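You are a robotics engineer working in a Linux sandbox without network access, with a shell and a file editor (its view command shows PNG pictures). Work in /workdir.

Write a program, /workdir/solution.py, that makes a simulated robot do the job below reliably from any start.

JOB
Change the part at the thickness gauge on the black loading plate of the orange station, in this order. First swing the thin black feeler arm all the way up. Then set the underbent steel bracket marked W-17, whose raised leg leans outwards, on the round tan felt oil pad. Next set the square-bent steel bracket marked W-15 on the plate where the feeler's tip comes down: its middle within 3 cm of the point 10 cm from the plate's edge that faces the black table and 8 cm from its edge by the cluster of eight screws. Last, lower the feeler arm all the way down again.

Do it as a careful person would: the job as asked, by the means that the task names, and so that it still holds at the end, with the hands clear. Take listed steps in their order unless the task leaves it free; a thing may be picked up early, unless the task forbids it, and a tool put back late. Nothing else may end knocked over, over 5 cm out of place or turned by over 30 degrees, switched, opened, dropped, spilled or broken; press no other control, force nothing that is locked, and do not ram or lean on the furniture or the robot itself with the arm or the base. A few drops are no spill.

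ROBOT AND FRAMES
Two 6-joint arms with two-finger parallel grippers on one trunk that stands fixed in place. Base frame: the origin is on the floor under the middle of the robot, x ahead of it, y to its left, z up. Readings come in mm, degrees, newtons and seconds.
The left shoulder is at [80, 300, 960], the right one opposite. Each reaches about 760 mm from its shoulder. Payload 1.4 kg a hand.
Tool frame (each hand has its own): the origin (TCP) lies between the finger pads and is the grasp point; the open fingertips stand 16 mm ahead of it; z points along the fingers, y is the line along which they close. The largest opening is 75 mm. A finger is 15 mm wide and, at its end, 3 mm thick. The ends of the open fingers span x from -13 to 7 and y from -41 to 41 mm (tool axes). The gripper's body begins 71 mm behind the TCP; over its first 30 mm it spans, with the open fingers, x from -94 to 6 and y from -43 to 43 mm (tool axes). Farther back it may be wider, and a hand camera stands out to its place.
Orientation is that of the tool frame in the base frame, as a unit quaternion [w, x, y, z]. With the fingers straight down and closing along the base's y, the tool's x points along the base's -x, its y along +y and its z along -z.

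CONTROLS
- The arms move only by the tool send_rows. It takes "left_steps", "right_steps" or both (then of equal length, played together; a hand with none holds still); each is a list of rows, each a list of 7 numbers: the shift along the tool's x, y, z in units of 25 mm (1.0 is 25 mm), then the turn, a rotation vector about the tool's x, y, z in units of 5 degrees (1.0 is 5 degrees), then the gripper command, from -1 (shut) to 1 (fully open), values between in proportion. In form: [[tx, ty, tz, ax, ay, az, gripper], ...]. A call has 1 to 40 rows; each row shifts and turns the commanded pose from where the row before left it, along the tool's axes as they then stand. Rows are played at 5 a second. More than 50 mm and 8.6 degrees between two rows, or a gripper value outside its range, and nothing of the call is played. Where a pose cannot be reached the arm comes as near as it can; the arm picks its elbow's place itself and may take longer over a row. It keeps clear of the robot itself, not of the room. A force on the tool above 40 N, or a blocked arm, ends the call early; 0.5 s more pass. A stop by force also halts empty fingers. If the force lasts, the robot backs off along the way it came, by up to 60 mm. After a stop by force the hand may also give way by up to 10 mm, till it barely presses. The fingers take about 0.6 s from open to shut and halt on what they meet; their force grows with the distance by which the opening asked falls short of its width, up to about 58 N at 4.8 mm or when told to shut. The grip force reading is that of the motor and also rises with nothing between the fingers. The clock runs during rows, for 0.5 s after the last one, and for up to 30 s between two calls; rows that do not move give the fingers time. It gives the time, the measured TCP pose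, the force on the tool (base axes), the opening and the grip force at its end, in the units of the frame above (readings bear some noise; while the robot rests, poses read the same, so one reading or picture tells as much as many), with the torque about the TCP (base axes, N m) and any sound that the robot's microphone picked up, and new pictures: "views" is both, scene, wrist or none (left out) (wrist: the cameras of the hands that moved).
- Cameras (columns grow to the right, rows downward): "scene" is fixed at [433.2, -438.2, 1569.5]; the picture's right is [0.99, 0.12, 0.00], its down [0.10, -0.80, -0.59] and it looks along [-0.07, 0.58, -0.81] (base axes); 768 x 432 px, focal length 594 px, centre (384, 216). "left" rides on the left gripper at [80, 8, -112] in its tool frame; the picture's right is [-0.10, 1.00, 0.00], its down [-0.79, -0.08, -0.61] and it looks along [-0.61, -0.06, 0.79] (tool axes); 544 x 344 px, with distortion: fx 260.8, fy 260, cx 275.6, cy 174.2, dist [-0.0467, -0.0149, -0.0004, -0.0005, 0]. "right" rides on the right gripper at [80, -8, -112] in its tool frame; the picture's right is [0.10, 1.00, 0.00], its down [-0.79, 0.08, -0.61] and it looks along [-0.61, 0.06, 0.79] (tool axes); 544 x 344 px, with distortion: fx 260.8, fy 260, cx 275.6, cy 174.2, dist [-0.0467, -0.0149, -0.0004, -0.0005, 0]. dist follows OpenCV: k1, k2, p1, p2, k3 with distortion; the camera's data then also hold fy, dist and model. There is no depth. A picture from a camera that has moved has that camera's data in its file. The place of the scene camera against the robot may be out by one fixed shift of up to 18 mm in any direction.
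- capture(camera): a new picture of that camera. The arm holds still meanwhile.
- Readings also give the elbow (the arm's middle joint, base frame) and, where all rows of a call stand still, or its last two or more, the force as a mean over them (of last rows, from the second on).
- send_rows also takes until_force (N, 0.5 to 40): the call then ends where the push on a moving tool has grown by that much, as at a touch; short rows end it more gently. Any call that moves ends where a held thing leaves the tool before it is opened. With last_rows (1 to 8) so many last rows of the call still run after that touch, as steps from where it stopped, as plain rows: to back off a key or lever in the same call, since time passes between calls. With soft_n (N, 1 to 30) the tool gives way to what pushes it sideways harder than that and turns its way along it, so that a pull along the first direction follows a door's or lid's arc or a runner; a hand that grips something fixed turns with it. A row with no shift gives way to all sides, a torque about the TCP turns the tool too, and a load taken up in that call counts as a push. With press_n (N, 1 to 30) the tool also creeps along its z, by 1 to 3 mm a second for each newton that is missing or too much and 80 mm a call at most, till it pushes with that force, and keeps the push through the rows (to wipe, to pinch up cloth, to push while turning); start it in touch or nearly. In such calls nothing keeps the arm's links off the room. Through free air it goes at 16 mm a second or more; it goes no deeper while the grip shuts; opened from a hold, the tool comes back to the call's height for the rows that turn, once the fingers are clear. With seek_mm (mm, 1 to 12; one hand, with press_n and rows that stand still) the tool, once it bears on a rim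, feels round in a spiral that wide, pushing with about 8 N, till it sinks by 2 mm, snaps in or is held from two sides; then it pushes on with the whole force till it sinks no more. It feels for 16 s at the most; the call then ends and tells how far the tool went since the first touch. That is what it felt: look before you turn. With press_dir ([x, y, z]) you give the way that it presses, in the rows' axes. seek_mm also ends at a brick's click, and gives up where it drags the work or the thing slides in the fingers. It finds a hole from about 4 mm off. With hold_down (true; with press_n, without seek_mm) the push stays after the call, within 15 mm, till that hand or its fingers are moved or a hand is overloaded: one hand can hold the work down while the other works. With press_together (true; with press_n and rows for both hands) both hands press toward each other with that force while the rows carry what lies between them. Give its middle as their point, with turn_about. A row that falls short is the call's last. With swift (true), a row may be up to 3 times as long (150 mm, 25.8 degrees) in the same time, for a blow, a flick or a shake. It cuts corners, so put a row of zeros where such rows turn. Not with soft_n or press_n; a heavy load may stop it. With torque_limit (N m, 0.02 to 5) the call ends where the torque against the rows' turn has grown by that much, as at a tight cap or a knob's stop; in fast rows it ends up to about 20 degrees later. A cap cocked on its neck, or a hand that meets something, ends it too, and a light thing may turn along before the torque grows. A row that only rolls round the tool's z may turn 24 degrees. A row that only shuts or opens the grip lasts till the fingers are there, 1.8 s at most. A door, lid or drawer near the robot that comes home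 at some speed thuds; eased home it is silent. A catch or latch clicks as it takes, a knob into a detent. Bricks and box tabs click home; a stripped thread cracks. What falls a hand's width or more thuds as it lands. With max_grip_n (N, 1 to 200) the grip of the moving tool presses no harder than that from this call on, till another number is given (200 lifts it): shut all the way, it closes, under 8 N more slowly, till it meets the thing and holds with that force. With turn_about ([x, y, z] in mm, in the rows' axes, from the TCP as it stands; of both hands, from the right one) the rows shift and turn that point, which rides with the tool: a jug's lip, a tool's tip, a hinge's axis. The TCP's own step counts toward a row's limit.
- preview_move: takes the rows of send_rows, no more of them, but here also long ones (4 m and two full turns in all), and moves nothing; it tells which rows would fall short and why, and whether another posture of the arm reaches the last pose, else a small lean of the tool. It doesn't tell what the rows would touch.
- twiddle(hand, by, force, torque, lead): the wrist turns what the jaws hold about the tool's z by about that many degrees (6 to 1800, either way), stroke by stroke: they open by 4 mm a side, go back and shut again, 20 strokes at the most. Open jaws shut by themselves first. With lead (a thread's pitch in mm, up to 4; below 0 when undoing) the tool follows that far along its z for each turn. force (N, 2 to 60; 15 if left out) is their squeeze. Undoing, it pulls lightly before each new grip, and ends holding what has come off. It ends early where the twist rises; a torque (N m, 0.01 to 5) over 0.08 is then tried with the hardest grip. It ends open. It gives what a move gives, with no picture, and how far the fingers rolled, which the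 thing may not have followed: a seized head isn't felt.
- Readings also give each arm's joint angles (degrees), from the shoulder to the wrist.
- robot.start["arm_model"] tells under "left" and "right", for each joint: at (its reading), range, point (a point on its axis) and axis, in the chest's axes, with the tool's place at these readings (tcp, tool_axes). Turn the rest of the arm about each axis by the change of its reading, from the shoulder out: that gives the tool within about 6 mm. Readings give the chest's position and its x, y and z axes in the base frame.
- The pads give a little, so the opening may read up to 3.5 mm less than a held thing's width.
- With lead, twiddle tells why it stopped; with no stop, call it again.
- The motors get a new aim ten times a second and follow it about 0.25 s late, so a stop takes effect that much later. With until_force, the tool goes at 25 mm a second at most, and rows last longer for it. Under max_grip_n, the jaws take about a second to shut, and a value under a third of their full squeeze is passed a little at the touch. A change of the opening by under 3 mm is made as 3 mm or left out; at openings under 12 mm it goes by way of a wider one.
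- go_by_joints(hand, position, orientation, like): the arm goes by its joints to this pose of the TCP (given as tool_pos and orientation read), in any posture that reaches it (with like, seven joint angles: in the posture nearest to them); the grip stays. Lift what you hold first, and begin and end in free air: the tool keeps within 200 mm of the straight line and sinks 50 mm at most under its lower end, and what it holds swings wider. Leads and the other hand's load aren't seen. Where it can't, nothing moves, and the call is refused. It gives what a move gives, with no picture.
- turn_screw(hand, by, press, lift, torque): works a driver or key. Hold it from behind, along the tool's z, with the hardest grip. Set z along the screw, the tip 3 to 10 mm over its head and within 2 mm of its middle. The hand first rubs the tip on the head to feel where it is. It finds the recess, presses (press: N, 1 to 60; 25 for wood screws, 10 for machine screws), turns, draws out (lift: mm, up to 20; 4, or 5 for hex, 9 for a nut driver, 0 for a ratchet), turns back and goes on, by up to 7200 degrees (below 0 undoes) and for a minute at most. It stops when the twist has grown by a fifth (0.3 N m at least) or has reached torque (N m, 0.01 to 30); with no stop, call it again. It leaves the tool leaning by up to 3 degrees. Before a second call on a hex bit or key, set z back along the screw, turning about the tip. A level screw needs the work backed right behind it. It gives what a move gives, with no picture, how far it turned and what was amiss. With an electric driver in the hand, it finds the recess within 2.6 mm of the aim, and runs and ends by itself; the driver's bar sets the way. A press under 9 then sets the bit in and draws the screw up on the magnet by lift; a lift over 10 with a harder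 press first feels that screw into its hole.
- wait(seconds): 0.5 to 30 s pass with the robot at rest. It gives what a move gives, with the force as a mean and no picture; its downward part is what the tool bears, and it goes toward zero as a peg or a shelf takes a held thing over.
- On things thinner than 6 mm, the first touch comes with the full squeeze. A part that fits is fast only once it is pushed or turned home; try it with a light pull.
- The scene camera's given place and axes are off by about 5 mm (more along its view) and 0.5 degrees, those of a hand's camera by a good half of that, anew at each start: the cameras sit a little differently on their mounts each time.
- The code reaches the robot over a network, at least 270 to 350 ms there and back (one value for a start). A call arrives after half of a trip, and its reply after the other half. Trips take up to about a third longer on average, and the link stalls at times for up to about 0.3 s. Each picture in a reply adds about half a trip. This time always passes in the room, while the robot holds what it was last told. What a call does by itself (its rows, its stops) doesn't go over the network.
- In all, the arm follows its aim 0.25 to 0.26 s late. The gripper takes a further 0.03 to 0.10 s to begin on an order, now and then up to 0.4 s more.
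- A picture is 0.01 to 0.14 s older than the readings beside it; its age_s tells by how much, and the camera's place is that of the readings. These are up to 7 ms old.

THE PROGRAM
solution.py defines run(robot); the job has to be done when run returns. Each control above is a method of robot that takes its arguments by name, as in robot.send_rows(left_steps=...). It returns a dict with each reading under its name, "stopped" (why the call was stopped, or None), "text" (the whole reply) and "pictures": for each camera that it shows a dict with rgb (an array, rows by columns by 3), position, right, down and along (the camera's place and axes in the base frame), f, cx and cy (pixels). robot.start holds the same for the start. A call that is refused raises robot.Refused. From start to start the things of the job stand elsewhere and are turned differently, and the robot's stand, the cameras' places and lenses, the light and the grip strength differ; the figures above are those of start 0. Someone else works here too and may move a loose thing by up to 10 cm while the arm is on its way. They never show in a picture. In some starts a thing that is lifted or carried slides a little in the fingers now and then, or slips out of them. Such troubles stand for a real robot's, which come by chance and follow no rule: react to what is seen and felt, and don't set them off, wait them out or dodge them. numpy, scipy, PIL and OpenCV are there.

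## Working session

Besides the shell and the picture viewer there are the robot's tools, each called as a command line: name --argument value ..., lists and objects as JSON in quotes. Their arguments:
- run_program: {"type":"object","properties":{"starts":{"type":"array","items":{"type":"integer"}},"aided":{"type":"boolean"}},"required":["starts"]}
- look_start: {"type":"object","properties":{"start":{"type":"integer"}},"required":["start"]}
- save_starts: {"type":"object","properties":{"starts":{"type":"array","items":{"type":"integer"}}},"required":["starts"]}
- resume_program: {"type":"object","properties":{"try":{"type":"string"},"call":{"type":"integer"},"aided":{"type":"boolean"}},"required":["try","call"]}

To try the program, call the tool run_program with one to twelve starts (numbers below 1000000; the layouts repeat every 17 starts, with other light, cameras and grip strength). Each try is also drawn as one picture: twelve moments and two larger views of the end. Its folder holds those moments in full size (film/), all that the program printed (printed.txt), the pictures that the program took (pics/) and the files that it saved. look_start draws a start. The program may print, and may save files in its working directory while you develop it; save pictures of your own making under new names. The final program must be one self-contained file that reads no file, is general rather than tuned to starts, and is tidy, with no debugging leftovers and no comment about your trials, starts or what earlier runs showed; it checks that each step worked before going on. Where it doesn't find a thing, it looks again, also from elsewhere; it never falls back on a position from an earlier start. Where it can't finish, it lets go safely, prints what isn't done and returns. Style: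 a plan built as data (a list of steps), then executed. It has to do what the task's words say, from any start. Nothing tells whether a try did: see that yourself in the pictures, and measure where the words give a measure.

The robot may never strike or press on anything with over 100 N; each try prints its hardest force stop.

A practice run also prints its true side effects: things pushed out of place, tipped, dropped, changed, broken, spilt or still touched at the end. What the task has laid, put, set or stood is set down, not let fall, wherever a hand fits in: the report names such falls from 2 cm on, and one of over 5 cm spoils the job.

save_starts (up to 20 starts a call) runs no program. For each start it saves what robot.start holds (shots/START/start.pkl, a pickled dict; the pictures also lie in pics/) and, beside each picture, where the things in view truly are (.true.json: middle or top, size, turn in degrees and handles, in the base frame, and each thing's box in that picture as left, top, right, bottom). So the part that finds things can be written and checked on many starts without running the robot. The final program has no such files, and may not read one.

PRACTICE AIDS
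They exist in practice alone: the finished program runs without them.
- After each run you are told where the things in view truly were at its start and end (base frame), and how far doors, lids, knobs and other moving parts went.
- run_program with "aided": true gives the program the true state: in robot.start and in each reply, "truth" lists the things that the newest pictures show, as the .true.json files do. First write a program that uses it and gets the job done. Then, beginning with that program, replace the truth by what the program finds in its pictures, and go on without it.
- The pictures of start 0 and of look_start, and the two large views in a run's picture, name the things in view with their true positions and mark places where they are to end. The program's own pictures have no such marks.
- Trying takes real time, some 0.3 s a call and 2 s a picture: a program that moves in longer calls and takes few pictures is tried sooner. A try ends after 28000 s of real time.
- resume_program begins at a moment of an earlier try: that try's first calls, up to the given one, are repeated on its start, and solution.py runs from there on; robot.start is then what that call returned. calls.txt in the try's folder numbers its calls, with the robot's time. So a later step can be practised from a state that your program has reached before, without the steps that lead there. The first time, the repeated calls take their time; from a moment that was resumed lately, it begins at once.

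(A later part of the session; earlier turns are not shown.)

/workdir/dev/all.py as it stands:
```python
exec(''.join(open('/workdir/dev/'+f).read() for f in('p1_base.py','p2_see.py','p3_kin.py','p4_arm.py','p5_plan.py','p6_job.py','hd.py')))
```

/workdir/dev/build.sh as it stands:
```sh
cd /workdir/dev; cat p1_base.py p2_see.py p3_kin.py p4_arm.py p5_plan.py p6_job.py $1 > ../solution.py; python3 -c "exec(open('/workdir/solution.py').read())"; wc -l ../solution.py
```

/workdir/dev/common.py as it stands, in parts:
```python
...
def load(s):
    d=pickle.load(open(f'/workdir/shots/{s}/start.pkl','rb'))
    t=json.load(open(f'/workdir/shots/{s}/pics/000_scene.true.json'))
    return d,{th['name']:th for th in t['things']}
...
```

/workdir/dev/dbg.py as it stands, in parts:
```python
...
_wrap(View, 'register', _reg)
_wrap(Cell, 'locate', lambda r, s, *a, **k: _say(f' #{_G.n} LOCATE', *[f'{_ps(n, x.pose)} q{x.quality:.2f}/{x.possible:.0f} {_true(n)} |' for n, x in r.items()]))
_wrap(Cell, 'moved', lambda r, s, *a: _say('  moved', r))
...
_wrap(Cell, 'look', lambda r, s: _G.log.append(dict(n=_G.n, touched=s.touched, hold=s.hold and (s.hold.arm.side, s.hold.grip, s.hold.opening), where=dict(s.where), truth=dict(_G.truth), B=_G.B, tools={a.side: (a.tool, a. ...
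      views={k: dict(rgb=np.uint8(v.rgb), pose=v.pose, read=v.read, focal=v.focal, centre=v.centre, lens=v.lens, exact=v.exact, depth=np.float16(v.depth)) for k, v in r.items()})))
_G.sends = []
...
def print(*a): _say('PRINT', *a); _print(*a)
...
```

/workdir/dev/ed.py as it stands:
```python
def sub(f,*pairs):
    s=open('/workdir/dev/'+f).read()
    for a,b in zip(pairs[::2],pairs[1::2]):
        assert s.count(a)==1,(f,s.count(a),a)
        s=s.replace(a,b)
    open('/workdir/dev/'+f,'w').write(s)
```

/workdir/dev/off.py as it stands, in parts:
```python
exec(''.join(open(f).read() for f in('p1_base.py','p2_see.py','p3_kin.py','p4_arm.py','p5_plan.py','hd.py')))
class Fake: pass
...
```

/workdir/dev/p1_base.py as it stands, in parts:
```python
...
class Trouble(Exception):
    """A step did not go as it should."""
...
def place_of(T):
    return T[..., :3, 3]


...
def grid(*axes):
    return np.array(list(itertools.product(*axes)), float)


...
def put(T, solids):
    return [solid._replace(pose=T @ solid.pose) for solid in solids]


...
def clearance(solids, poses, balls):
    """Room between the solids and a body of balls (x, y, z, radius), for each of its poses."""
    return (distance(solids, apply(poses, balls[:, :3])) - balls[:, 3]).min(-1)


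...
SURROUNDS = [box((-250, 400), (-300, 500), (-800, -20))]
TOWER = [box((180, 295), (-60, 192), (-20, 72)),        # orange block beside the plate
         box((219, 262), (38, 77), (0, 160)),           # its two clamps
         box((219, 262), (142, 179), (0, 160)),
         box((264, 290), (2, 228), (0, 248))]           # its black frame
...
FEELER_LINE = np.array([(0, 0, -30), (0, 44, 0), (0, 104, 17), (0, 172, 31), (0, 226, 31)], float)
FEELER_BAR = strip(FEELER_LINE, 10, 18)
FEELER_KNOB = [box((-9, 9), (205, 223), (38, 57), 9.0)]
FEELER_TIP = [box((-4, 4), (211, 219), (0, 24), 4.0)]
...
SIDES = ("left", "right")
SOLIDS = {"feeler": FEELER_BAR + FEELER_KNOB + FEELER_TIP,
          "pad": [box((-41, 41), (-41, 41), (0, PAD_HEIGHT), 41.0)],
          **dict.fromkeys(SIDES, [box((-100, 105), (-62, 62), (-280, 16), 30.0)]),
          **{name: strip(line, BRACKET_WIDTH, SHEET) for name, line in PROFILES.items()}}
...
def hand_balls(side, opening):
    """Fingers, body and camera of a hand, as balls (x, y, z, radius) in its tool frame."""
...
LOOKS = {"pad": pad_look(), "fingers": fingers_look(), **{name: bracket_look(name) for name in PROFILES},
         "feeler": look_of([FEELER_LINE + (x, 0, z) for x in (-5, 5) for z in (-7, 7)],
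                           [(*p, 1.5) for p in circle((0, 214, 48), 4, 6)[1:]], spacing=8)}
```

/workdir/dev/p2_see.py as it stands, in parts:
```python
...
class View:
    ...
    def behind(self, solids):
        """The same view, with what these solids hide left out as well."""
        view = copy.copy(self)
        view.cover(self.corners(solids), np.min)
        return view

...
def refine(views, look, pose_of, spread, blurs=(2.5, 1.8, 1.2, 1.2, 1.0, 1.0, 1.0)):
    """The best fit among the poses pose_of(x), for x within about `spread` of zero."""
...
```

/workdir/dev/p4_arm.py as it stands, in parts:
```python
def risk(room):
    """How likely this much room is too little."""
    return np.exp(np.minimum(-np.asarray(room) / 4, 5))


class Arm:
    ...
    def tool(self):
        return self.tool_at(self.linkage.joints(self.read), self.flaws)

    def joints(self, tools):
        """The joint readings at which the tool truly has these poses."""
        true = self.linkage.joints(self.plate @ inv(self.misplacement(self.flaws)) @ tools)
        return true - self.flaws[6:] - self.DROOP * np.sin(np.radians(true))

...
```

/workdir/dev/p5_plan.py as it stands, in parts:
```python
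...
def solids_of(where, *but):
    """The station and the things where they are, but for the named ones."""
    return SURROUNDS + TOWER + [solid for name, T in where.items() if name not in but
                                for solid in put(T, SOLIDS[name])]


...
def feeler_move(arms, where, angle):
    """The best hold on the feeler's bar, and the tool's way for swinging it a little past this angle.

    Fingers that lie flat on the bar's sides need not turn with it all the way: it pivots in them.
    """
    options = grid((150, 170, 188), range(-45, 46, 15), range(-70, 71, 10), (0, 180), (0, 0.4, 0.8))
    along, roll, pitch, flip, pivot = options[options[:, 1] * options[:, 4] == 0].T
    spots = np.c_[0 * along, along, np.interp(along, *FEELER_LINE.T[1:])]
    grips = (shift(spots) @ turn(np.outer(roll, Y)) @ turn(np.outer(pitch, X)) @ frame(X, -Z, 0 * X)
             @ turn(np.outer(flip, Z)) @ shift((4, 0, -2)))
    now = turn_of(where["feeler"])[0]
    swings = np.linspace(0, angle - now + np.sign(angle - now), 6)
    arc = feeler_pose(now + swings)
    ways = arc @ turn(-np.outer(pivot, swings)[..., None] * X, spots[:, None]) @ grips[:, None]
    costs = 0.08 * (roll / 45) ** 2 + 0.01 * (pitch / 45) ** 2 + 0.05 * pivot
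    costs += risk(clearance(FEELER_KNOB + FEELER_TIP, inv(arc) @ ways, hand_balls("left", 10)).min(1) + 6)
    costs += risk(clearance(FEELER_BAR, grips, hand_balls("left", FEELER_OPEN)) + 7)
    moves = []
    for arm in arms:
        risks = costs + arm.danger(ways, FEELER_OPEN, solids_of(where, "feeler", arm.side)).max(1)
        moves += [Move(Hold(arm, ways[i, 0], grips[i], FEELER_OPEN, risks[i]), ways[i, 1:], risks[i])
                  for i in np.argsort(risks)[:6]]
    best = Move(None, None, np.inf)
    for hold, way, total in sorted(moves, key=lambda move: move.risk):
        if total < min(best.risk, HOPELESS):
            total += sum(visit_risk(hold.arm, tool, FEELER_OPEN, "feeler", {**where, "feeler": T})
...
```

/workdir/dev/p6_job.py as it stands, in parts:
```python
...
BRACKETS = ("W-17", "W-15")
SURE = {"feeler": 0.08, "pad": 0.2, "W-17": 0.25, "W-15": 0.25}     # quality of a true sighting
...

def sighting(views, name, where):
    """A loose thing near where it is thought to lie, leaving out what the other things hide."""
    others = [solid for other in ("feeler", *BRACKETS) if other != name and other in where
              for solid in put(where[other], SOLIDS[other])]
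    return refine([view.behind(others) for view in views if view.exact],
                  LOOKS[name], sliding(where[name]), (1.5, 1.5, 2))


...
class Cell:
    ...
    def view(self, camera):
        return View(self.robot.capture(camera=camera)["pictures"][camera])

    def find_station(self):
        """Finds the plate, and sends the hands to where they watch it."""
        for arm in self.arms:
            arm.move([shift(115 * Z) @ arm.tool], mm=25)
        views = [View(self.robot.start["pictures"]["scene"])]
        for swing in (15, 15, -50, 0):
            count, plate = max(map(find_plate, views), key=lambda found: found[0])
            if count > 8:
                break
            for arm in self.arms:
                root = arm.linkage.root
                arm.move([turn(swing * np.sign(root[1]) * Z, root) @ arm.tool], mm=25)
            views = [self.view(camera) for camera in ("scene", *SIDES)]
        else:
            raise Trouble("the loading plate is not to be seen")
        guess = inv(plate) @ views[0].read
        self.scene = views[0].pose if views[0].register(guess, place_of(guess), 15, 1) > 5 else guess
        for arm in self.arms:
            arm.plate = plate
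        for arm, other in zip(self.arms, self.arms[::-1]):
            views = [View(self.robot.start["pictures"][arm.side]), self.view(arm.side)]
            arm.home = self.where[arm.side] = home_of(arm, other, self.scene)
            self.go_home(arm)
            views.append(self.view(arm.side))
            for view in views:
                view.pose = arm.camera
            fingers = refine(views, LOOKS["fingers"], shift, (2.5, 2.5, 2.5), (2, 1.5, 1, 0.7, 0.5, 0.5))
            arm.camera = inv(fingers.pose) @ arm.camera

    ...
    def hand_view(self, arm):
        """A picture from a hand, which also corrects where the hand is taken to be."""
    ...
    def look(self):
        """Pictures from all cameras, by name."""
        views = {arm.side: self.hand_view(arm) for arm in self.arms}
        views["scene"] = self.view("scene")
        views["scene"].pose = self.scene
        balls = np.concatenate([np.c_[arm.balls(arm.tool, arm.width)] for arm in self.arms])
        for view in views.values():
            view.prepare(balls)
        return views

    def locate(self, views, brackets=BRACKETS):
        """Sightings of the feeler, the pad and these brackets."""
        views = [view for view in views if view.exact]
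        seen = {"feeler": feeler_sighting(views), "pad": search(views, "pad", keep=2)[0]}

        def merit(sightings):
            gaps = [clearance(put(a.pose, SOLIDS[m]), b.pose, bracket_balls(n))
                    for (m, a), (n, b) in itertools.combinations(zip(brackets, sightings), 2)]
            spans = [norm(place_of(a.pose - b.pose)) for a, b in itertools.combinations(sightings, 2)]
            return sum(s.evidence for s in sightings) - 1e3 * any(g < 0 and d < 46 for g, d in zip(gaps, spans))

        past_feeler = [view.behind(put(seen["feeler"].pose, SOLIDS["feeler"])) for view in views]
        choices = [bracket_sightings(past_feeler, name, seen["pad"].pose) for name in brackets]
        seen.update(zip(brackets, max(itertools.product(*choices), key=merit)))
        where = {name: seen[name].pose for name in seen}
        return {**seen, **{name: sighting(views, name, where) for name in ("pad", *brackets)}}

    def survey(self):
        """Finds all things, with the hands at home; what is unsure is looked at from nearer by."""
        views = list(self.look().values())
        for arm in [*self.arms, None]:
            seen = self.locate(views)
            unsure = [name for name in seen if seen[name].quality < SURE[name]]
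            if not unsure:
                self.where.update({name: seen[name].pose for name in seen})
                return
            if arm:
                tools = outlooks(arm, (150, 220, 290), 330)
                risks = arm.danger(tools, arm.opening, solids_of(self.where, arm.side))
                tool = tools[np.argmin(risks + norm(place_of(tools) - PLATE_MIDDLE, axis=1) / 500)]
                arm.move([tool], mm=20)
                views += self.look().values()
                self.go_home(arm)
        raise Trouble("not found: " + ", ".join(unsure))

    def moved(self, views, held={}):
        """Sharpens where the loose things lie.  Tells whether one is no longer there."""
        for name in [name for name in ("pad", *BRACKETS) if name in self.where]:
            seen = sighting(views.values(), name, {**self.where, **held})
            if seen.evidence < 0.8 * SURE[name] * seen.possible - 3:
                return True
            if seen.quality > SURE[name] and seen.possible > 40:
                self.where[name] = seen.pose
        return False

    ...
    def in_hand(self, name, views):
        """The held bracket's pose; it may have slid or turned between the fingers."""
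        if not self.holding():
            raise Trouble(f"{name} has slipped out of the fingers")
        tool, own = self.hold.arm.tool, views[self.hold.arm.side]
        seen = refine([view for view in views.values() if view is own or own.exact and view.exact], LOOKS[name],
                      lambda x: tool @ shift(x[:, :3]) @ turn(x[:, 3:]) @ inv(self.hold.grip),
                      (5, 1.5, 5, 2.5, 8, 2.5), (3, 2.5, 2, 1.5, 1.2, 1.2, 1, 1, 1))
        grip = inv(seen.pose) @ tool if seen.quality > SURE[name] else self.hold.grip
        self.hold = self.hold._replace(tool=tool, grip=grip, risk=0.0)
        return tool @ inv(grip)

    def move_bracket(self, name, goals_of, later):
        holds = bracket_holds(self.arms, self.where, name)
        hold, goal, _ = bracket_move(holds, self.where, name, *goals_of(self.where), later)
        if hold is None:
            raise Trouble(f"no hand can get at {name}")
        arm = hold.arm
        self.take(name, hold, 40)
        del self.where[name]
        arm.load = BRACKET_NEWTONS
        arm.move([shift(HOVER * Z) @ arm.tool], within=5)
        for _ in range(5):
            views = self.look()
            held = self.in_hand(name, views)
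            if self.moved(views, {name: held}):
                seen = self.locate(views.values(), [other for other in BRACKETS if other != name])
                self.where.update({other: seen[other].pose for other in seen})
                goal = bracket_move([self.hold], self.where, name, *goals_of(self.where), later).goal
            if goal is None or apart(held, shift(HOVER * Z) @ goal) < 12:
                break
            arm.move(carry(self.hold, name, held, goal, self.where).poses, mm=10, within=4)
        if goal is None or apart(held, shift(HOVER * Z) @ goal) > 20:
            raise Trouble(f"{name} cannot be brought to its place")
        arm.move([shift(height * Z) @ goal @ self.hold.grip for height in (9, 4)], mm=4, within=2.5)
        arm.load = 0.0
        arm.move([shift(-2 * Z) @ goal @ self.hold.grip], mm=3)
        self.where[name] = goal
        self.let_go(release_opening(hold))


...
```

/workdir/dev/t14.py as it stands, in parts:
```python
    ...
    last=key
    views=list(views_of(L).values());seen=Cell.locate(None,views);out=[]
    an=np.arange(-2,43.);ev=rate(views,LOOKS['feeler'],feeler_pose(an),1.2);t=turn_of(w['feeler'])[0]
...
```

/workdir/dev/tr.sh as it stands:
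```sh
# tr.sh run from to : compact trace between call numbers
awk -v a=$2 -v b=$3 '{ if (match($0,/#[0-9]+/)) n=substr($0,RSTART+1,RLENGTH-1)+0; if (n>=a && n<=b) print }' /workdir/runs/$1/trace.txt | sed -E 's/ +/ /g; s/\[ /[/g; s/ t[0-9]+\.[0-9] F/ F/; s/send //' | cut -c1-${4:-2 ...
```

View /tmp/o.png

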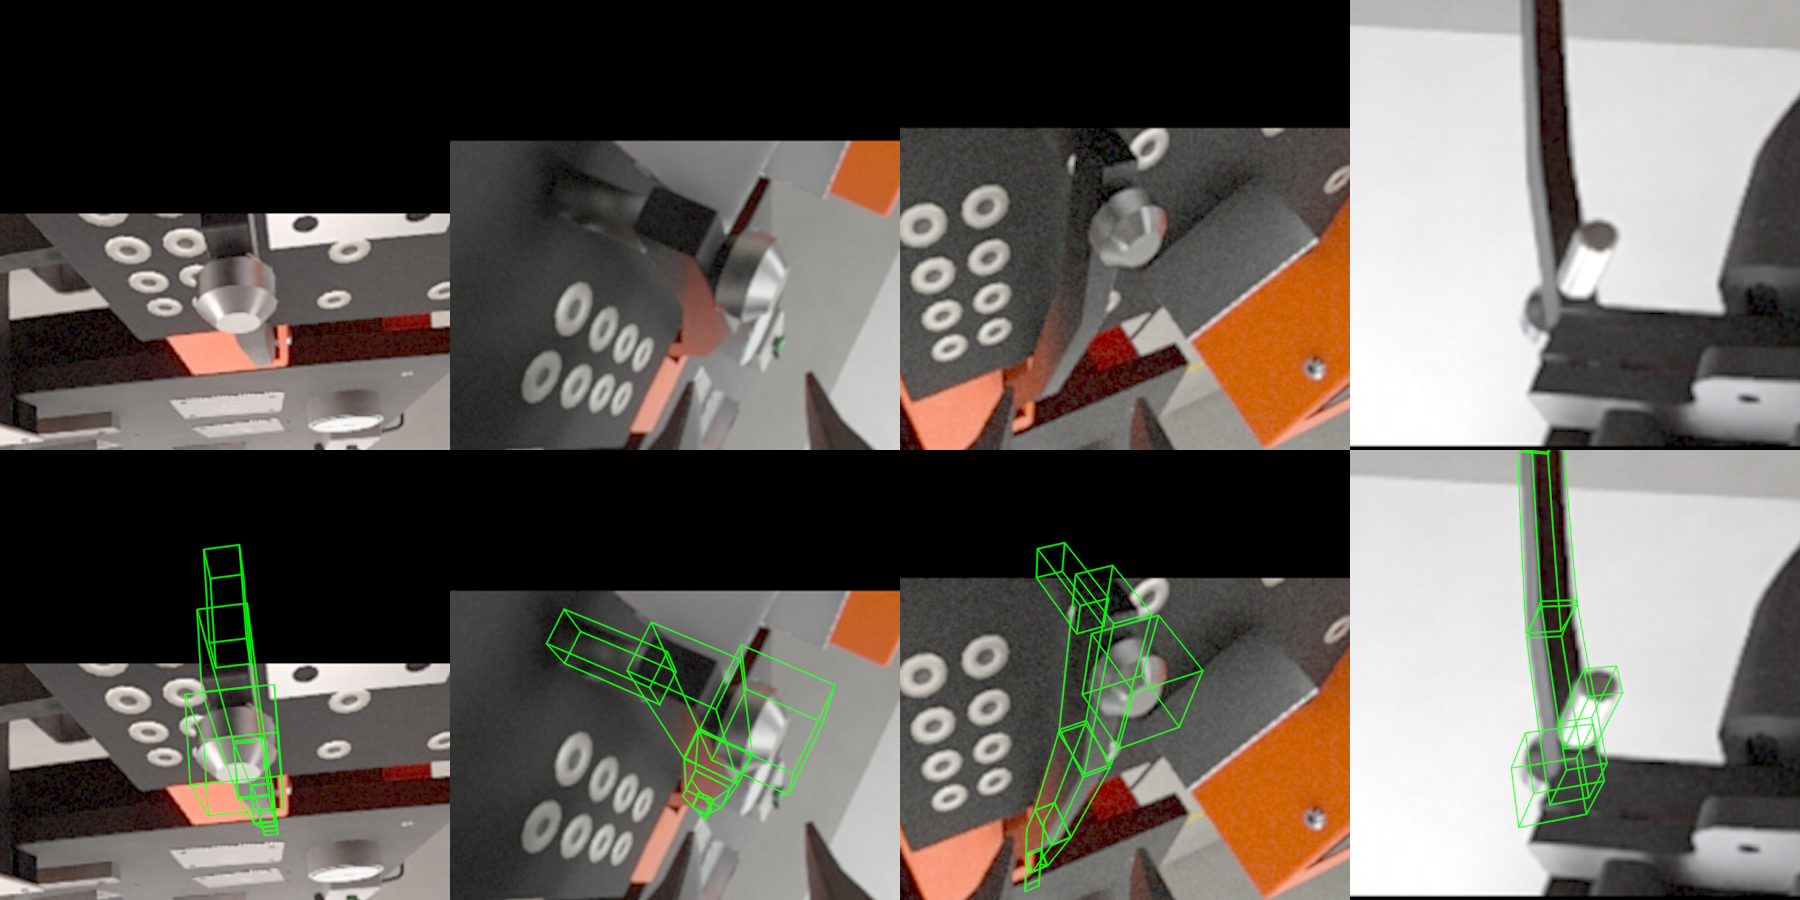

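```bash
cd /workdir/dev && python3 - <<'EOF'
from ed import sub
sub('p1_base.py',"(38, 57), 9.0","(38, 53), 9.0")
sub('p5_plan.py',
'''    options = grid((150, 170, 188), range(-45, 46, 15), range(-70, 71, 10), (0, 180), (0, 0.4, 0.8))
    along, roll, pitch, flip, pivot = options[options[:, 1] * options[:, 4] == 0].T
    spots = np.c_[0 * along, along, np.interp(along, *FEELER_LINE.T[1:])]
''','''    along, roll, pivot, pitch, flip = np.r_[
        grid((150, 170, 188), (-45, -30, -15, 15, 30, 45), [0], range(-70, 71, 10), (0, 180)),
        grid((150, 170, 188, 213), [0], (0, 0.4, 0.8), range(-70, 71, 10), (0, 180))].T
    on_knob = along > 200
    spots = np.c_[0 * along, along, np.interp(along, *FEELER_LINE.T[1:]) + 7 * on_knob]
''',
'''0.05 * pivot
    costs += risk(clearance(FEELER_KNOB + FEELER_TIP, inv(arc) @ ways, hand_balls("left", 10)).min(1) + 6)
''','''0.05 * pivot
    past_knob = clearance(FEELER_KNOB + FEELER_TIP, inv(arc) @ ways, hand_balls("left", 10)).min(1)
    costs += np.where(on_knob, 0.05, risk(past_knob + 6))
''')
sub('p6_job.py',
'''        tool, own = self.hold.arm.tool, views[self.hold.arm.side]
        seen = refine([view for view in views.values() if view is own or own.exact and view.exact], LOOKS[name],
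''','''        tool, things = self.hold.arm.tool, solids_of(self.where, *SIDES)[len(SURROUNDS + TOWER):]
        seen = refine([view.behind(things) for view in views], LOOKS[name],
''',
'''        views = {arm.side: self.hand_view(arm) for arm in self.arms}
        views["scene"] = self.view("scene")
        views["scene"].pose = self.scene
''','''        views = [*map(self.hand_view, self.arms), self.view("scene")]
        views[-1].pose = self.scene
''',
"Pictures from all cameras, by name.","Pictures from all cameras.",
"for view in views.values():\n            view.prepare","for view in views:\n            view.prepare",
"views = list(self.look().values())","views = self.look()",
"views += self.look().values()","views += self.look()",
"sighting(views.values(), name","sighting(views, name",
'''                seen = self.locate(views.values(), [other for other in BRACKETS if other != name])
                self.where.update({other: seen[other].pose for other in seen})
''','''                if self.locate([view.behind(put(held, SOLIDS[name])) for view in views], name):
                    raise Trouble("something on the plate is no longer to be seen")
''',
'''    def locate(self, views, brackets=BRACKETS):
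        """Sightings of the feeler, the pad and these brackets."""
''','''    def locate(self, views, held=None):
        """Notes where feeler, pad and brackets are, if all are seen well.  Gives those that are not."""
        brackets = [name for name in BRACKETS if name != held]
''',
'''        return {**seen, **{name: sighting(views, name, where) for name in ("pad", *brackets)}}''',
'''        seen.update({name: sighting(views, name, where) for name in ("pad", *brackets)})
        unsure = [name for name in seen if seen[name].quality < SURE[name]]
        if not unsure:
            self.where.update({name: seen[name].pose for name in seen})
        self.seen = seen  #DBG
        return unsure''',
'''            seen = self.locate(views)
            unsure = [name for name in seen if seen[name].quality < SURE[name]]
            if not unsure:
                self.where.update({name: seen[name].pose for name in seen})
                return
''','''            unsure = self.locate(views)
            if not unsure:
                return
''')
sub('dbg.py',"for n, x in r.items()]","for n, x in s.seen.items()]","for k, v in r.items()})","for k, v in zip((*SIDES, 'scene'), r)})")
open('build.sh','w').write('''cd /workdir/dev; cat p1_base.py p2_see.py p3_kin.py p4_arm.py p5_plan.py p6_job.py $1 > ../solution.py
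[ -z "$1" ] && sed -i '/#DBG/d' ../solution.py
python3 -c "exec(open('/workdir/solution.py').read())"; wc -l ../solution.py
''')
EOF
sed -i 's/seen=Cell.locate(None,views);/c=Fake();c.where={};Cell.locate(c,views);seen=c.seen;/' t14.py
bash build.sh dbg.py; python3 off.py 10 16 | grep -E "up|down" | cut -c1-200
```

```text
1320 ../solution.py
  up   l risk 0.23 hold 0.21 open 36 tilt 40 skew [-0.  0.  0.] at [  0. 217.  37.] q [  2.   6. 127.   7.  -1.   1.] end [ 1. 37. 44. 83. -0.  1.] roll 0 turn 25 0.3s
  down l risk 0.15 hold 0.11 open 36 tilt 10 skew [-0.  0.  0.] at [  0. 217.  36.] q [ 1. 44. 33. 93. -0.  1.] end [  2.   5. 139. -15.  -1.   1.] roll 0 turn 41 4.5s
  up   l risk 0.37 hold 0.32 open 36 tilt 20 skew [0. 0. 0.] at [  0. 174.  31.] q [-6. 26. 93. 41.  2. -6.] end [-5. 52. 26. 90.  1. -5.] roll 0 turn 8 0.3s
  down l risk 0.22 hold 0.19 open 36 tilt 10 skew [-0.  0.  0.] at [  0. 217.  36.] q [-5. 45. 31. 93.  1. -5.] end [ -7.  19. 103.  40.   2.  -7.] roll 0 turn 8 6.9s
```

run_program --starts '[10,16,4,5,6,9]' --aided true

```text
start 10: the program ran to its end; ended at 205 s after 104 calls; force stops 0; side effects: none; picture: runs/006_start10/film.png
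truly, at the start (base frame, mm): thickness feeler arm middle [516.0, 308.0, 808.0], turned to -0.0 degrees (shut 0.0, open 40.0); underbent steel bracket middle [430.0, 346.0, 817.0], turned 91.0 degrees; felt oil pad middle [322.0, 453.0, 809.0], turned -13.0 degrees; steel angle bracket middle [462.0, 453.0, 820.0], turned 85.0 degrees; thickness feeler spot top [390.0, 325.0, 800.0], turned 90.0 degrees
truly, at the end (base frame, mm): thickness feeler arm middle [517.0, 308.0, 810.0], turned to 0.5 degrees (shut 0.0, open 40.0); underbent steel bracket middle [324.0, 457.0, 836.0], turned 120.0 degrees; felt oil pad middle [322.0, 453.0, 809.0], turned -13.0 degrees; steel angle bracket middle [432.0, 324.0, 820.0], turned -9.0 degrees; thickness feeler spot top [390.0, 325.0, 800.0], turned 90.0 degrees
truly, parts that move: thickness feeler arm turns from 0 (shut) to 40 (open) degrees: -0 at the start, -0 to 40 on the way, 0.5 at the end
Step: swing the feeler arm all the way up
Step: set W-17 on the oil pad
Step: set W-15 under the feeler
Step: lower the feeler arm all the way
The job is done.

start 16: the program ran to its end; ended at 176 s after 81 calls; force stops 0; side effects: none; picture: runs/006_start16/film.png
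truly, at the start (base frame, mm): thickness feeler arm middle [516.0, 258.0, 808.0], turned to -0.0 degrees (shut 0.0, open 40.0); underbent steel bracket middle [391.0, 300.0, 817.0], turned -99.0 degrees; felt oil pad middle [334.0, 403.0, 809.0], turned -81.0 degrees; steel angle bracket middle [504.0, 362.0, 820.0], turned 118.0 degrees; thickness feeler spot top [390.0, 275.0, 800.0], turned 90.0 degrees
truly, at the end (base frame, mm): thickness feeler arm middle [570.0, 258.0, 871.0], turned to 39.7 degrees (shut 0.0, open 40.0); underbent steel bracket middle [391.0, 300.0, 817.0], turned -99.0 degrees; felt oil pad middle [334.0, 403.0, 809.0], turned -81.0 degrees; steel angle bracket middle [504.0, 362.0, 820.0], turned 118.0 degrees; thickness feeler spot top [390.0, 275.0, 800.0], turned 90.0 degrees; wide jaw gripper middle [-282.0, 505.0, 735.0], turned 90.0 degrees; narrow jaw gripper middle [-282.0, 656.0, 735.0], turned 90.0 degrees; suction cup gripper middle [-282.0, 812.0, 735.0], turned 90.0 degrees
truly, parts that move: thickness feeler arm turns from 0 (shut) to 40 (open) degrees: -0 at the start, -0 to 40 on the way, 39.7 at the end
Step: swing the feeler arm all the way up
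Step: set W-17 on the oil pad
Trouble: the left hand is held back by 334 mm
Step: set W-17 on the oil pad
Trouble: the left hand is held back by 343 mm
Step: set W-17 on the oil pad
Trouble: the left hand is held back by 567 mm
Step: set W-17 on the oil pad
Trouble: the left hand is held back by 405 mm
Step: set W-17 on the oil pad
Trouble: the left hand is held back by 391 mm
Not done: set W-17 on the oil pad; set W-15 under the feeler; lower the feeler arm all the way

start 4: the program ran to its end; ended at 278 s after 141 calls; force stops 0; side effects: none; picture: runs/006_start4/film.png
truly, at the start (base frame, mm): thickness feeler arm middle [547.0, -41.0, 808.0], turned to -0.0 degrees (shut 0.0, open 40.0); underbent steel bracket middle [463.0, 97.0, 817.0], turned 38.0 degrees; felt oil pad middle [541.0, 165.0, 809.0], turned -52.0 degrees; steel angle bracket middle [596.0, 59.0, 820.0], turned 157.0 degrees; thickness feeler spot top [470.0, 60.0, 800.0], turned 45.0 degrees; thin steel cover plate middle [732.0, -308.0, 761.0], turned 41.0 degrees
truly, at the end (base frame, mm): thickness feeler arm middle [548.0, -41.0, 810.0], turned to 0.5 degrees (shut 0.0, open 40.0); underbent steel bracket middle [546.0, 168.0, 836.0], turned -29.0 degrees; felt oil pad middle [541.0, 165.0, 809.0], turned -52.0 degrees; steel angle bracket middle [498.0, 39.0, 820.0], turned -5.0 degrees; thickness feeler spot top [470.0, 60.0, 800.0], turned 45.0 degrees
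truly, parts that move: thickness feeler arm turns from 0 (shut) to 40 (open) degrees: -0 at the start, -0 to 40 on the way, 0.5 at the end
Step: swing the feeler arm all the way up
Step: set W-17 on the oil pad
Step: set W-15 under the feeler
Trouble: W-15 cannot be brought to its place
Step: set W-15 under the feeler
Step: lower the feeler arm all the way
The job is done.

start 5: the program ran to its end; ended at 190 s after 94 calls; force stops 0; side effects: none; picture: runs/006_start5/film.png
truly, at the start (base frame, mm): thickness feeler arm middle [583.0, -76.0, 808.0], turned to -0.0 degrees (shut 0.0, open 40.0); underbent steel bracket middle [475.0, 53.0, 817.0], turned 146.0 degrees; felt oil pad middle [571.0, 120.0, 809.0], turned 2.0 degrees; steel angle bracket middle [607.0, 2.0, 820.0], turned 116.0 degrees; thickness feeler spot top [506.0, 25.0, 800.0], turned 45.0 degrees; thin steel cover plate middle [767.0, -343.0, 761.0], turned 41.0 degrees; wide jaw gripper middle [193.0, 663.0, 735.0], turned 45.0 degrees
truly, at the end (base frame, mm): thickness feeler arm middle [583.0, -77.0, 810.0], turned to 0.5 degrees (shut 0.0, open 40.0); underbent steel bracket middle [571.0, 114.0, 836.0], turned 150.0 degrees; felt oil pad middle [571.0, 120.0, 809.0], turned 2.0 degrees; steel angle bracket middle [515.0, -1.0, 820.0], turned 75.0 degrees; thickness feeler spot top [506.0, 25.0, 800.0], turned 45.0 degrees
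truly, parts that move: thickness feeler arm turns from 0 (shut) to 40 (open) degrees: -0 at the start, -0 to 40 on the way, 0.5 at the end
Step: swing the feeler arm all the way up
Step: set W-17 on the oil pad
Step: set W-15 under the feeler
Step: lower the feeler arm all the way
The job is done.

start 6: the program ran to its end; ended at 193 s after 97 calls; force stops 0; side effects: none; picture: runs/006_start6/film.png
truly, at the start (base frame, mm): thickness feeler arm middle [547.0, -112.0, 808.0], turned to -0.0 degrees (shut 0.0, open 40.0); underbent steel bracket middle [489.0, 6.0, 817.0], turned -141.0 degrees; felt oil pad middle [546.0, 102.0, 809.0], turned 152.0 degrees; steel angle bracket middle [607.0, -27.0, 820.0], turned -19.0 degrees; thickness feeler spot top [470.0, -11.0, 800.0], turned 45.0 degrees; thin steel cover plate middle [732.0, -378.0, 761.0], turned 41.0 degrees; third sensor pin middle [508.0, -652.0, 767.0], slid to -0.0 (shut 0.0, open 0.0)
truly, at the end (base frame, mm): thickness feeler arm middle [548.0, -112.0, 810.0], turned to 0.5 degrees (shut 0.0, open 40.0); underbent steel bracket middle [547.0, 96.0, 836.0], turned -150.0 degrees; felt oil pad middle [546.0, 102.0, 809.0], turned 152.0 degrees; steel angle bracket middle [497.0, -37.0, 820.0], turned -62.0 degrees; thickness feeler spot top [470.0, -11.0, 800.0], turned 45.0 degrees
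truly, parts that move: thickness feeler arm turns from 0 (shut) to 40 (open) degrees: -0 at the start, -0 to 40 on the way, 0.5 at the end; third sensor pin slides from 0 (shut) to 0 (open) mm: -0 at the start, -0 to -0 on the way, -0 at the end
Step: swing the feeler arm all the way up
Step: set W-17 on the oil pad
Step: set W-15 under the feeler
Step: lower the feeler arm all the way
The job is done.

start 9: the program ran to its end; ended at 219 s after 107 calls; force stops 0; side effects: none; picture: runs/006_start9/film.png
truly, at the start (base frame, mm): thickness feeler arm middle [547.0, -112.0, 808.0], turned to -0.0 degrees (shut 0.0, open 40.0); underbent steel bracket middle [461.0, 4.0, 817.0], turned 45.0 degrees; felt oil pad middle [544.0, 92.0, 809.0], turned -90.0 degrees; steel angle bracket middle [571.0, -65.0, 820.0], turned 9.0 degrees; thickness feeler spot top [470.0, -11.0, 800.0], turned 45.0 degrees; thin steel cover plate middle [732.0, -378.0, 761.0], turned 41.0 degrees; third sensor pin middle [508.0, -652.0, 767.0], slid to -0.0 (shut 0.0, open 0.0); wide jaw gripper middle [158.0, 627.0, 735.0], turned 45.0 degrees
truly, at the end (base frame, mm): thickness feeler arm middle [548.0, -112.0, 810.0], turned to 0.5 degrees (shut 0.0, open 40.0); underbent steel bracket middle [540.0, 96.0, 836.0], turned 61.0 degrees; felt oil pad middle [544.0, 92.0, 809.0], turned -90.0 degrees; steel angle bracket middle [499.0, -38.0, 820.0], turned -14.0 degrees; thickness feeler spot top [470.0, -11.0, 800.0], turned 45.0 degrees
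truly, parts that move: thickness feeler arm turns from 0 (shut) to 40 (open) degrees: -0 at the start, -0 to 40 on the way, 0.5 at the end; third sensor pin slides from 0 (shut) to 0 (open) mm: -0 at the start, -0 to -0 on the way, -0 at the end
Step: swing the feeler arm all the way up
Trouble: something on the plate has been moved
Step: swing the feeler arm all the way up
Step: set W-17 on the oil pad
Step: set W-15 under the feeler
Step: lower the feeler arm all the way
The job is done.
```

```bash
cd /workdir/runs; bash ../dev/tr.sh 006_start16 26 44 200; echo; grep -E "TAKE|in hand|moved|LOCATE|Trouble" 006_start4/trace.txt | sed -n '/TAKE W-15/,/Trouble/p' | head -14| cut -c1-220
```

```text
 #26 l n3 F[-2.0, -1.1, -0.3] w36.0 g0.0 
 #27 l n10 F[5.8, 0.1, 0.5] w36.0 g0.0 
 move l to [-0 137 135] miss [2.9 27.9 -29.1] [-0.2 0.4 -0.2] q[-6 36 53 78 2 -3] 
 #28 l n19 F[0.4, -2.2, -2.0] w36.0 g0.2 
 move l to [51 405 247] miss [4.2 29.3 -29.8] [-0.8 -0.1 -0.1] q[3 -28 97 91 -0 6] 
 #29 fix l n17.9 jump [0.5 -0.3 0 ] 0.2 rest 0.1
 #31 LOCATE feeler 39.5 q0.26/267 [true 39.7] | pad [143 296 0] y-3 t0 q0.66/166 [true [145 296] z0 y-171 t0] | W-17 [42 239 0] y172 t0 q0.53/217 [true [42 239] z0 y171 t0] | W-15 [102 127 0] y27 t0 q
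PRINT Step: set W-17 on the oil pad
TAKE W-17 left risk 0.28 open 56 tilt 55 skew [9 -0 -44] at [8 31 28] cpu 15
 #32 l n16 F[-0.2, 2.4, 1.5] w55.9 g0.1 
 move l to [9 251 103] miss [47.6 196.6 72.5] [12.5 25.7 -23.9] q[-24 12 104 53 47 -36] 
 #33 fix l n12.7 jump [1.1 0.4 0.9] 0.5 rest 0.5
 #34 l n30 F[1.4, -2.8, -1.7] w55.9 g0.1 
PRINT Trouble: the left hand is held back by 334 mm
 #35 l n18 F[0.4, -2.2, -2.4] w55.9 g0.1 
 move l to [51 405 247] miss [74.3 102.4 -54.9] [5 5.5 -6.8] q[2 -28 97 92 -0 6] 
 #36 fix l n15.7 jump [-0.7 -1.1 -1.1] 0.8 rest 0.4
 #38 LOCATE feeler 39.5 q0.25/267 [true 39.7] | pad [143 297 0] y-5 t0 q0.64/153 [true [145 296] z0 y-171 t0] | W-17 [42 239 0] y172 t0 q0.53/217 [true [42 239] z0 y171 t0] | W-15 [102 127 0] y29 t0 q
PRINT Step: set W-17 on the oil pad
TAKE W-17 left risk 0.28 open 56 tilt 55 skew [9 -0 -44] at [8 31 28] cpu 22
 #39 l n22 F[1.7, -1.2, 0.5] w55.9 g0.2 
 move l to [17 253 93] miss [117 258.8 94.7] [18.9 34.6 -32.7] q[-23 12 106 50 47 -35] 
 #40 fix l n13.9 jump [0.8 -0.7 -0 ] 0.2 rest 0.6
 #41 l n39 F[1.0, -1.3, -1.1] w55.9 g0.0 
PRINT Trouble: the left hand is held back by 343 mm
 #42 l n18 F[1.1, -3.1, -2.3] w55.9 g0.1 
 move l to [51 405 247] miss [87.5 108.8 -62.7] [5.7 7.7 -8 ] q[2 -28 97 92 -0 5] 
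 #43 fix l n13.7 jump [0.9 0.8 1.3] 0.2 rest 0.5

TAKE W-15 left risk 0.03 open 32 tilt 32 skew [-3  0  6] at [ 8 24 28] cpu 24
  moved False
  in hand W-15 [107 149  28] y119 t5 [true [105 150] z27 y118 t3] slid [12.7 -2  12.4] [-2.1 -1.3  1.1] q0.55
  moved False
  in hand W-15 [ 17 195  30] y10 t6 [true [ 16 196] z28 y10 t3] slid [0.9 2.1 0.2] [-1.1  2.3  1 ] q0.54
  moved False
  in hand W-15 [ 21 174  33] y9 t9 [true [ 21 177] z30 y9 t5] slid [-1.5 -0.2  1 ] [0.1 0.9 0.4] q0.52
  moved False
  in hand W-15 [ 24 161  31] y9 t11 [true [ 25 165] z27 y10 t8] slid [3.8 0.4 4.5] [ 0.6 -3.4 -0.1] q0.51
  moved False
  in hand W-15 [ 21 184  33] y10 t7 [true [ 21 187] z31 y10 t4] slid [ 2.1  0.3 -1.8] [-0  -1.4 -0.5] q0.52
  moved False
PRINT Trouble: W-15 cannot be brought to its place
TAKE W-15 left risk 0.05 open 32 tilt 34 skew [-4  0 -7] at [-2 24 31] cpu 36
```

View /workdir/runs/006_start16/film.png

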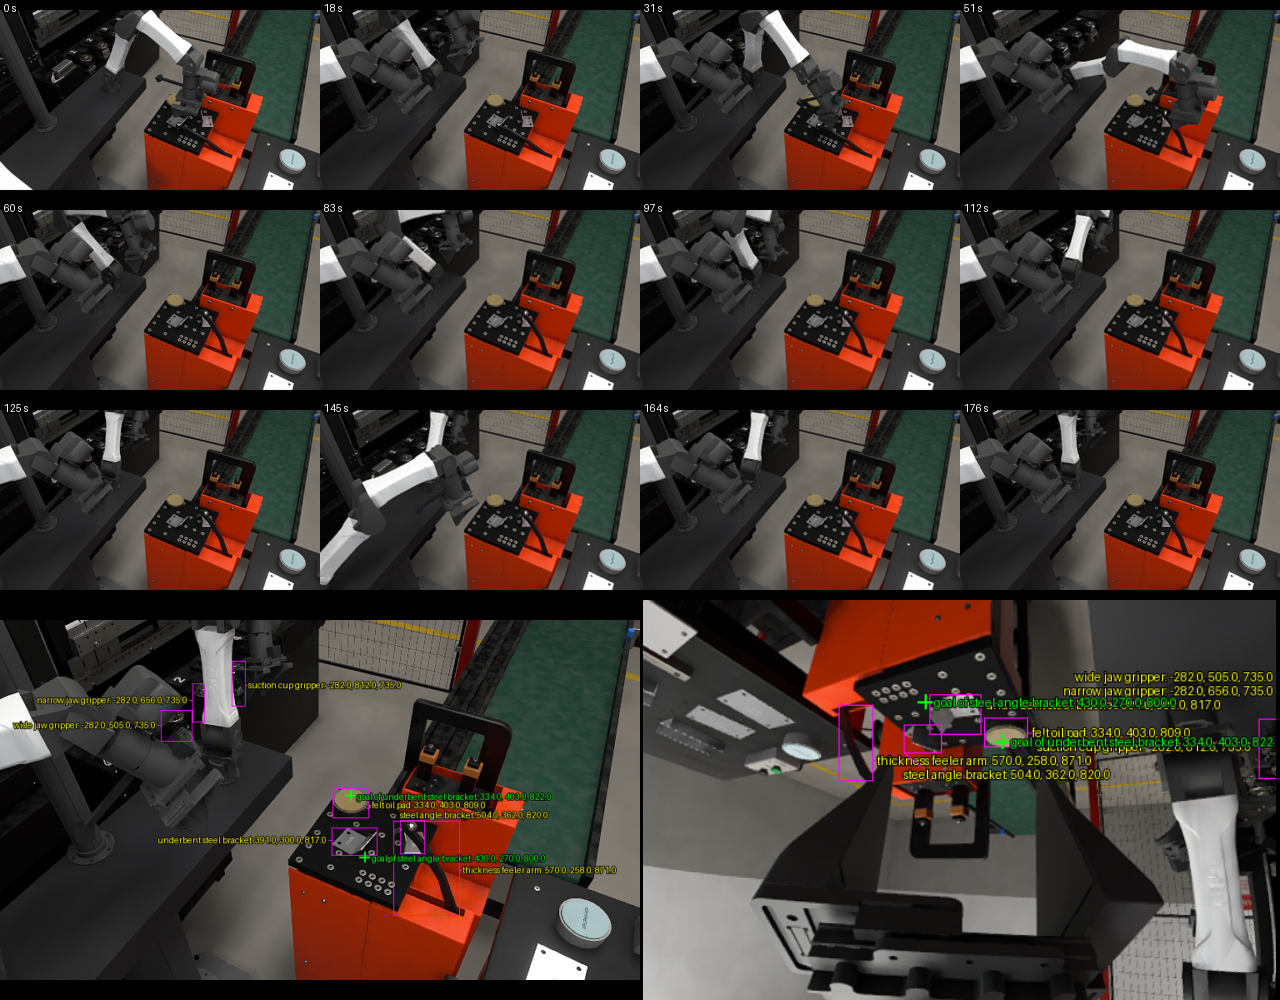

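```bash
cd /workdir/dev && bash tr.sh 006_start16 20 25 200; cat > t19.py <<'EOF'
exec(open('all.py').read())
for s in pickle.load(open(f'../runs/{sys.argv[1]}/sends.pkl','rb')):
    if int(sys.argv[2])<=s['n']<=int(sys.argv[3]):
        lk=ARMS[s['side']].linkage;print(s['n'],'sent',lk.joints(s['sent']),'read',lk.joints(s['read']),place_of(s['sent']-s['read']),'out',norm(place_of(lk.tool(lk.joints(s['sent']))-s['sent'])).round(1))
EOF
python3 t19.py 006_start16 21 32; grep -n "TAKE W-15" -A2 ../runs/006_start4/trace.txt | head -2; python3 t19.py 006_start4 64 88
```

```text
 #20 l n2 F[-1.1, 0.6, -0.6] w36.0 g0.0 
 move l to [0 175 28] miss [-0.1 -0.7 -0.2] [0.4 -0.1 0 ] q[-8 19 114 9 5 -3] [true -0.0]
 #21 l n3 F[-2.8, 0.3, 0.3] w10.1 g21.5 
 #22 l n21 F[-3.2, 0.0, -2.2] w10.1 g20.8 
 #23 l n2 F[4.5, 0.0, -2.1] w10.1 g21.1 
 #24 l n2 F[2.7, -0.3, -1.7] w10.1 g21.2 
 #25 l n2 F[-6.5, 2.0, 1.6] w10.1 g21.1 
 move l to [0 90 127] miss [0 1.9 4.8] [3.5 0.3 0 ] q[-6 51 29 87 2 -2] [true 39.5]
21 sent [ -8.1  19.5 113.5  10.2   5.8  -3. ] read [ -7.9  19.2 113.7  10.1   5.4  -3.1] [-0.1 -0.3 -1.6] out 0.0
22 sent [-5.5 51.7 28.8 87.1  2.1 -1.9] read [-5.5 52.1 29.5 89.9  2.  -2.2] [14.9 -0.8  6. ] out 0.0
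23 sent [-5.6 60.6 10.  97.   2.1 -2. ] read [ -5.4  63.8  10.  103.8   1.7  -2. ] [32.5 -3.3 25. ] out 3.7
24 sent [-5.6 59.6 10.  98.1  2.1 -2.1] read [ -5.4  62.5  10.  102.2   1.7  -2.1] [42.8 -5.2 34.9] out 27.9
25 sent [-5.7 59.1 10.  98.5  2.1 -2.2] read [ -5.5  60.4  10.  100.1   1.8  -2.2] [42.7 -5.  28.1] out 41.6
26 sent [-5.7 59.1 10.  98.5  2.1 -2.2] read [-5.4 60.1 10.  97.1  1.8 -2.1] [30.  -4.7 25.5] out 41.6
27 sent [-6.3 35.4 53.8 77.6  1.9 -3. ] read [-5.8 29.6 70.3 67.3  1.5 -2.4] [27.8 -5.7 32.6] out 0.0
28 sent [  2.9 -28.6  97.   91.8  -0.6   6.1] read [  5.4 -36.9 108.4  88.8  -1.4   8.4] [28.1 -4.3 33.7] out 0.0
32 sent [-24.3  12.3 103.6  52.4  47.6 -36. ] read [  3.1 -43.7 120.6  82.6   2.1   5.3] [200.  -48.4 -68.5] out 0.0
70:TAKE W-15 left risk 0.03 open 32 tilt 32 skew [-3  0  6] at [ 8 24 28] cpu 24
71-    #56 send l n21 t121.4 F[-4.9, 3.7, -0.9] w31.6 g0.0 
64 sent [-27.3  60.8  36.3  52.8   6.5  -8.1] read [-27.5  61.2  37.4  52.1   6.7  -8.2] [3.6 0.3 8.5] out 0.0
65 sent [-27.3  61.8  33.1  55.    6.5  -8.2] read [-27.5  61.3  33.9  54.2   6.7  -8.1] [ 0.1  1.8 -1.9] out 0.0
66 sent [-27.3  61.8  33.1  55.    6.5  -8.2] read [-27.5  61.2  33.4  54.7   6.6  -8.1] [-0.4  2.1 -5. ] out 0.0
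67 sent [-27.3  60.5  28.8  59.1   6.4  -7.8] read [-27.4  61.4  30.1  58.7   6.3  -7.9] [ 5.6 -0.5 16.2] out 0.0
68 sent [-27.3  61.9  24.2  62.3   6.4  -7.8] read [-27.4  61.6  25.9  61.4   6.2  -7.7] [3.1 0.8 5.7] out 0.0
69 sent [-27.3  60.4  29.5  58.5   6.4  -7.8] read [-27.4  61.2  30.2  58.8   6.3  -7.8] [ 5.8 -1.1 13.6] out 0.0
70 sent [-27.3  62.1  24.4  61.9   6.4  -7.9] read [-27.5  61.6  25.9  61.5   6.4  -7.9] [3.9 0.  3.9] out 0.0
74 sent [-25.5  62.6  20.7 102.1 -31.4 101.7] read [-25.5  62.5  20.6 102.3 -31.3 101.4] [ 0.2 -0.4 -0.8] out 0.0
78 sent [-24.5  65.8  14.4 102.1 -34.  102.7] read [-25.   65.5  14.5 102.3 -33.3 102.3] [ 2.6  1.8 -2. ] out 0.0
79 sent [-24.2  66.2  14.5 101.9 -34.  103. ] read [-24.7  65.9  14.2 102.3 -33.3 102.7] [ 1.7  1.3 -3.2] out 0.0
83 sent [-23.9  67.8  10.  102.  -34.7 102.1] read [-24.4  67.7  10.1 102.2 -34.  102.3] [1.8 1.4 0.2] out 0.0
87 sent [-25.6  62.2  17.5 102.1 -31.1 100. ] read [-25.4  62.3  19.2 101.  -31.2 100.7] [ 0.3 -1.8  8.8] out 0.0
```

```bash
cd /workdir/dev && bash tr.sh 006_start4 55 73 330; grep -h "in hand" ../runs/006_start{10,5,6,9}/trace.txt | sed -E 's/ +/ /g; s/\[ /[/g'; cat ../runs/006*/trace.txt | grep -c fix;  grep -h "only" ../runs/006*/trace.txt | tr '\n' ' '
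```

```text
 #55 LOCATE feeler 39.5 q0.38/183 [true 39.7] | pad [139 264 0] y2 t0 q0.64/90 [true [141 264] z0 y-97 t0] | W-17 [147 263 19] y-74 t0 q0.37/217 [true [147 263] z19 y-74 t0] | W-15 [106 150 0] y113 t0 q0.37/151 [true [105 151] z0 y112 t0] |
PRINT Step: set W-15 under the feeler
TAKE W-15 left risk 0.03 open 32 tilt 32 skew [-3 0 6] at [8 24 28] cpu 24
 #56 l n21 F[-4.9, 3.7, -0.9] w31.6 g0.0 
 move l to [62 201 100] miss [-1.2 0.2 -1 ] [0.1 -0.1 -0.6] q[-28 42 55 53 5 -6] 
 #57 fix l n11.9 jump [-0.2 -1.8 1.9] 0.1 rest 0.8
 #58 l n6 F[-6.2, 4.6, -1.0] w31.6 g0.0 
 move l to [68 169 81] miss [-1.8 0.3 -0.7] [0.2 -0.2 -0.3] q[-28 51 43 56 7 -8] 
 #59 fix l n10.0 jump [-0.2 -1 0.2] 0.1 rest 0.7
 moved False
 #62 l n12 F[-6.3, 1.9, 0.9] w31.6 g0.1 
 #63 l n2 F[6.6, -4.0, 0.0] w31.5 g0.2 
 #64 l n2 F[-2.0, 0.2, -2.0] w31.6 g0.0 
 #65 l n2 F[-6.7, 3.3, -0.4] w31.6 g0.1 
 move l to [81 148 28] miss [1.4 -3.5 10.4] [-0.5 -0.2 -0.3] q[-28 61 36 52 7 -8] [true [105 151] z0 y112 t0]
 #66 l n3 F[-3.6, 1.5, 1.0] w1.6 g33.9 
 #67 l n5 F[-1.2, -0.1, -3.0] w1.6 g33.7 
 #68 l n2 F[-6.2, 3.0, -1.8] w1.6 g33.4 
 #69 l n2 F[-1.8, 0.2, -0.6] w1.6 g33.5 
 #70 l n2 F[-6.3, 3.1, -2.5] w1.6 g33.4 
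 move l to [83 144 62] miss [0.5 -2.2 9.7] [-0.2 0 -0.3] q[-27 61 30 59 7 -8] [true [105 150] z27 y118 t3]
 #71 fix l n5.7 jump [-2.2 -1 -0 ] 0.3 rest 1.9
 in hand W-15 [107 149 28] y119 t5 [true [105 150] z27 y118 t3] slid [12.7 -2 12.4] [-2.1 -1.3 1.1] q0.55
 moved False
 in hand W-17 [39 194 22] y-2 t5 [true [38 194] z19 y-2 t4] slid [-0.5 0.5 2 ] [-1.2 3.2 0.9] q0.57
 in hand W-17 [137 320 46] y32 t3 [true [140 315] z35 y30 t2] slid [3.3 0.5 -11.2] [2.9 1 -0 ] q0.37
 in hand W-17 [142 312 45] y29 t1 [true [144 308] z35 y28 t3] slid [0.2 -0.2 2.7] [-0.3 -1.1 0.1] q0.40
 in hand W-15 [137 165 20] y-24 t3 [true [139 165] z19 y-24 t2] slid [-2.3 -1.3 1.2] [1.2 -2.2 -0.7] q0.57
 in hand W-15 [15 203 18] y-101 t6 [true [15 201] z14 y-100 t6] slid [-2.9 -0.9 0.9] [-1.4 3.8 3.4] q0.54
 in hand W-17 [19 282 18] y101 t3 [true [20 281] z16 y100 t2] slid [1.8 -1.6 1 ] [-0.4 -0.9 -0.3] q0.55
 in hand W-17 [125 259 41] y104 t0 [true [124 259] z39 y104 t1] slid [-0.8 -1.4 -1.2] [-0.4 0.5 0.6] q0.53
 in hand W-15 [73 148 19] y62 t9 [true [70 149] z17 y62 t6] slid [2.6 0.3 -0.4] [-1.8 -0 2.6] q0.46
 in hand W-15 [7 214 23] y30 t2 [true [7 214] z22 y30 t3] slid [-0.7 0.2 0.4] [-1 1.3 0.1] q0.47
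 in hand W-17 [42 241 19] y174 t1 [true [42 240] z18 y174 t1] slid [-2 0.5 -1.8] [-0.3 0 -0.6] q0.55
 in hand W-17 [149 260 43] y165 t1 [true [147 259] z41 y165 t0] slid [-1.4 0 0.1] [0.1 0.7 0.4] q0.61
 in hand W-15 [101 133 18] y-70 t1 [true [100 133] z16 y-70 t3] slid [0.1 -0.2 1.5] [2.3 -1.6 -1.9] q0.55
 in hand W-15 [20 204 19] y-111 t3 [true [19 203] z17 y-109 t3] slid [-0.5 0.8 -0.2] [0.5 3 0.9] q0.51
 in hand W-17 [20 257 18] y-2 t3 [true [21 258] z17 y-1 t1] slid [-0.6 -1.1 0.3] [-2.5 1.5 0.3] q0.60
 in hand W-17 [140 266 39] y15 t0 [true [140 266] z38 y15 t2] slid [-0 0.3 0.5] [-0.7 -0.5 0.1] q0.50
 in hand W-15 [109 150 18] y-56 t1 [true [110 151] z17 y-55 t1] slid [1.8 -2.4 -0.5] [0.2 -1.4 1.3] q0.62
 in hand W-15 [17 206 18] y-60 t1 [true [18 206] z17 y-59 t2] slid [-0.6 1.1 0 ] [-0.1 0.1 -0.1] q0.62
91
  #51 only 0.0 screws   #56 only 0.0 screws   #64 only 0.0 screws   #69 only -2.2 screws   #75 only 2.0 screws   #79 only 1.9 screws   #58 only -6.1 screws   #2 only 0.7 screws 
```

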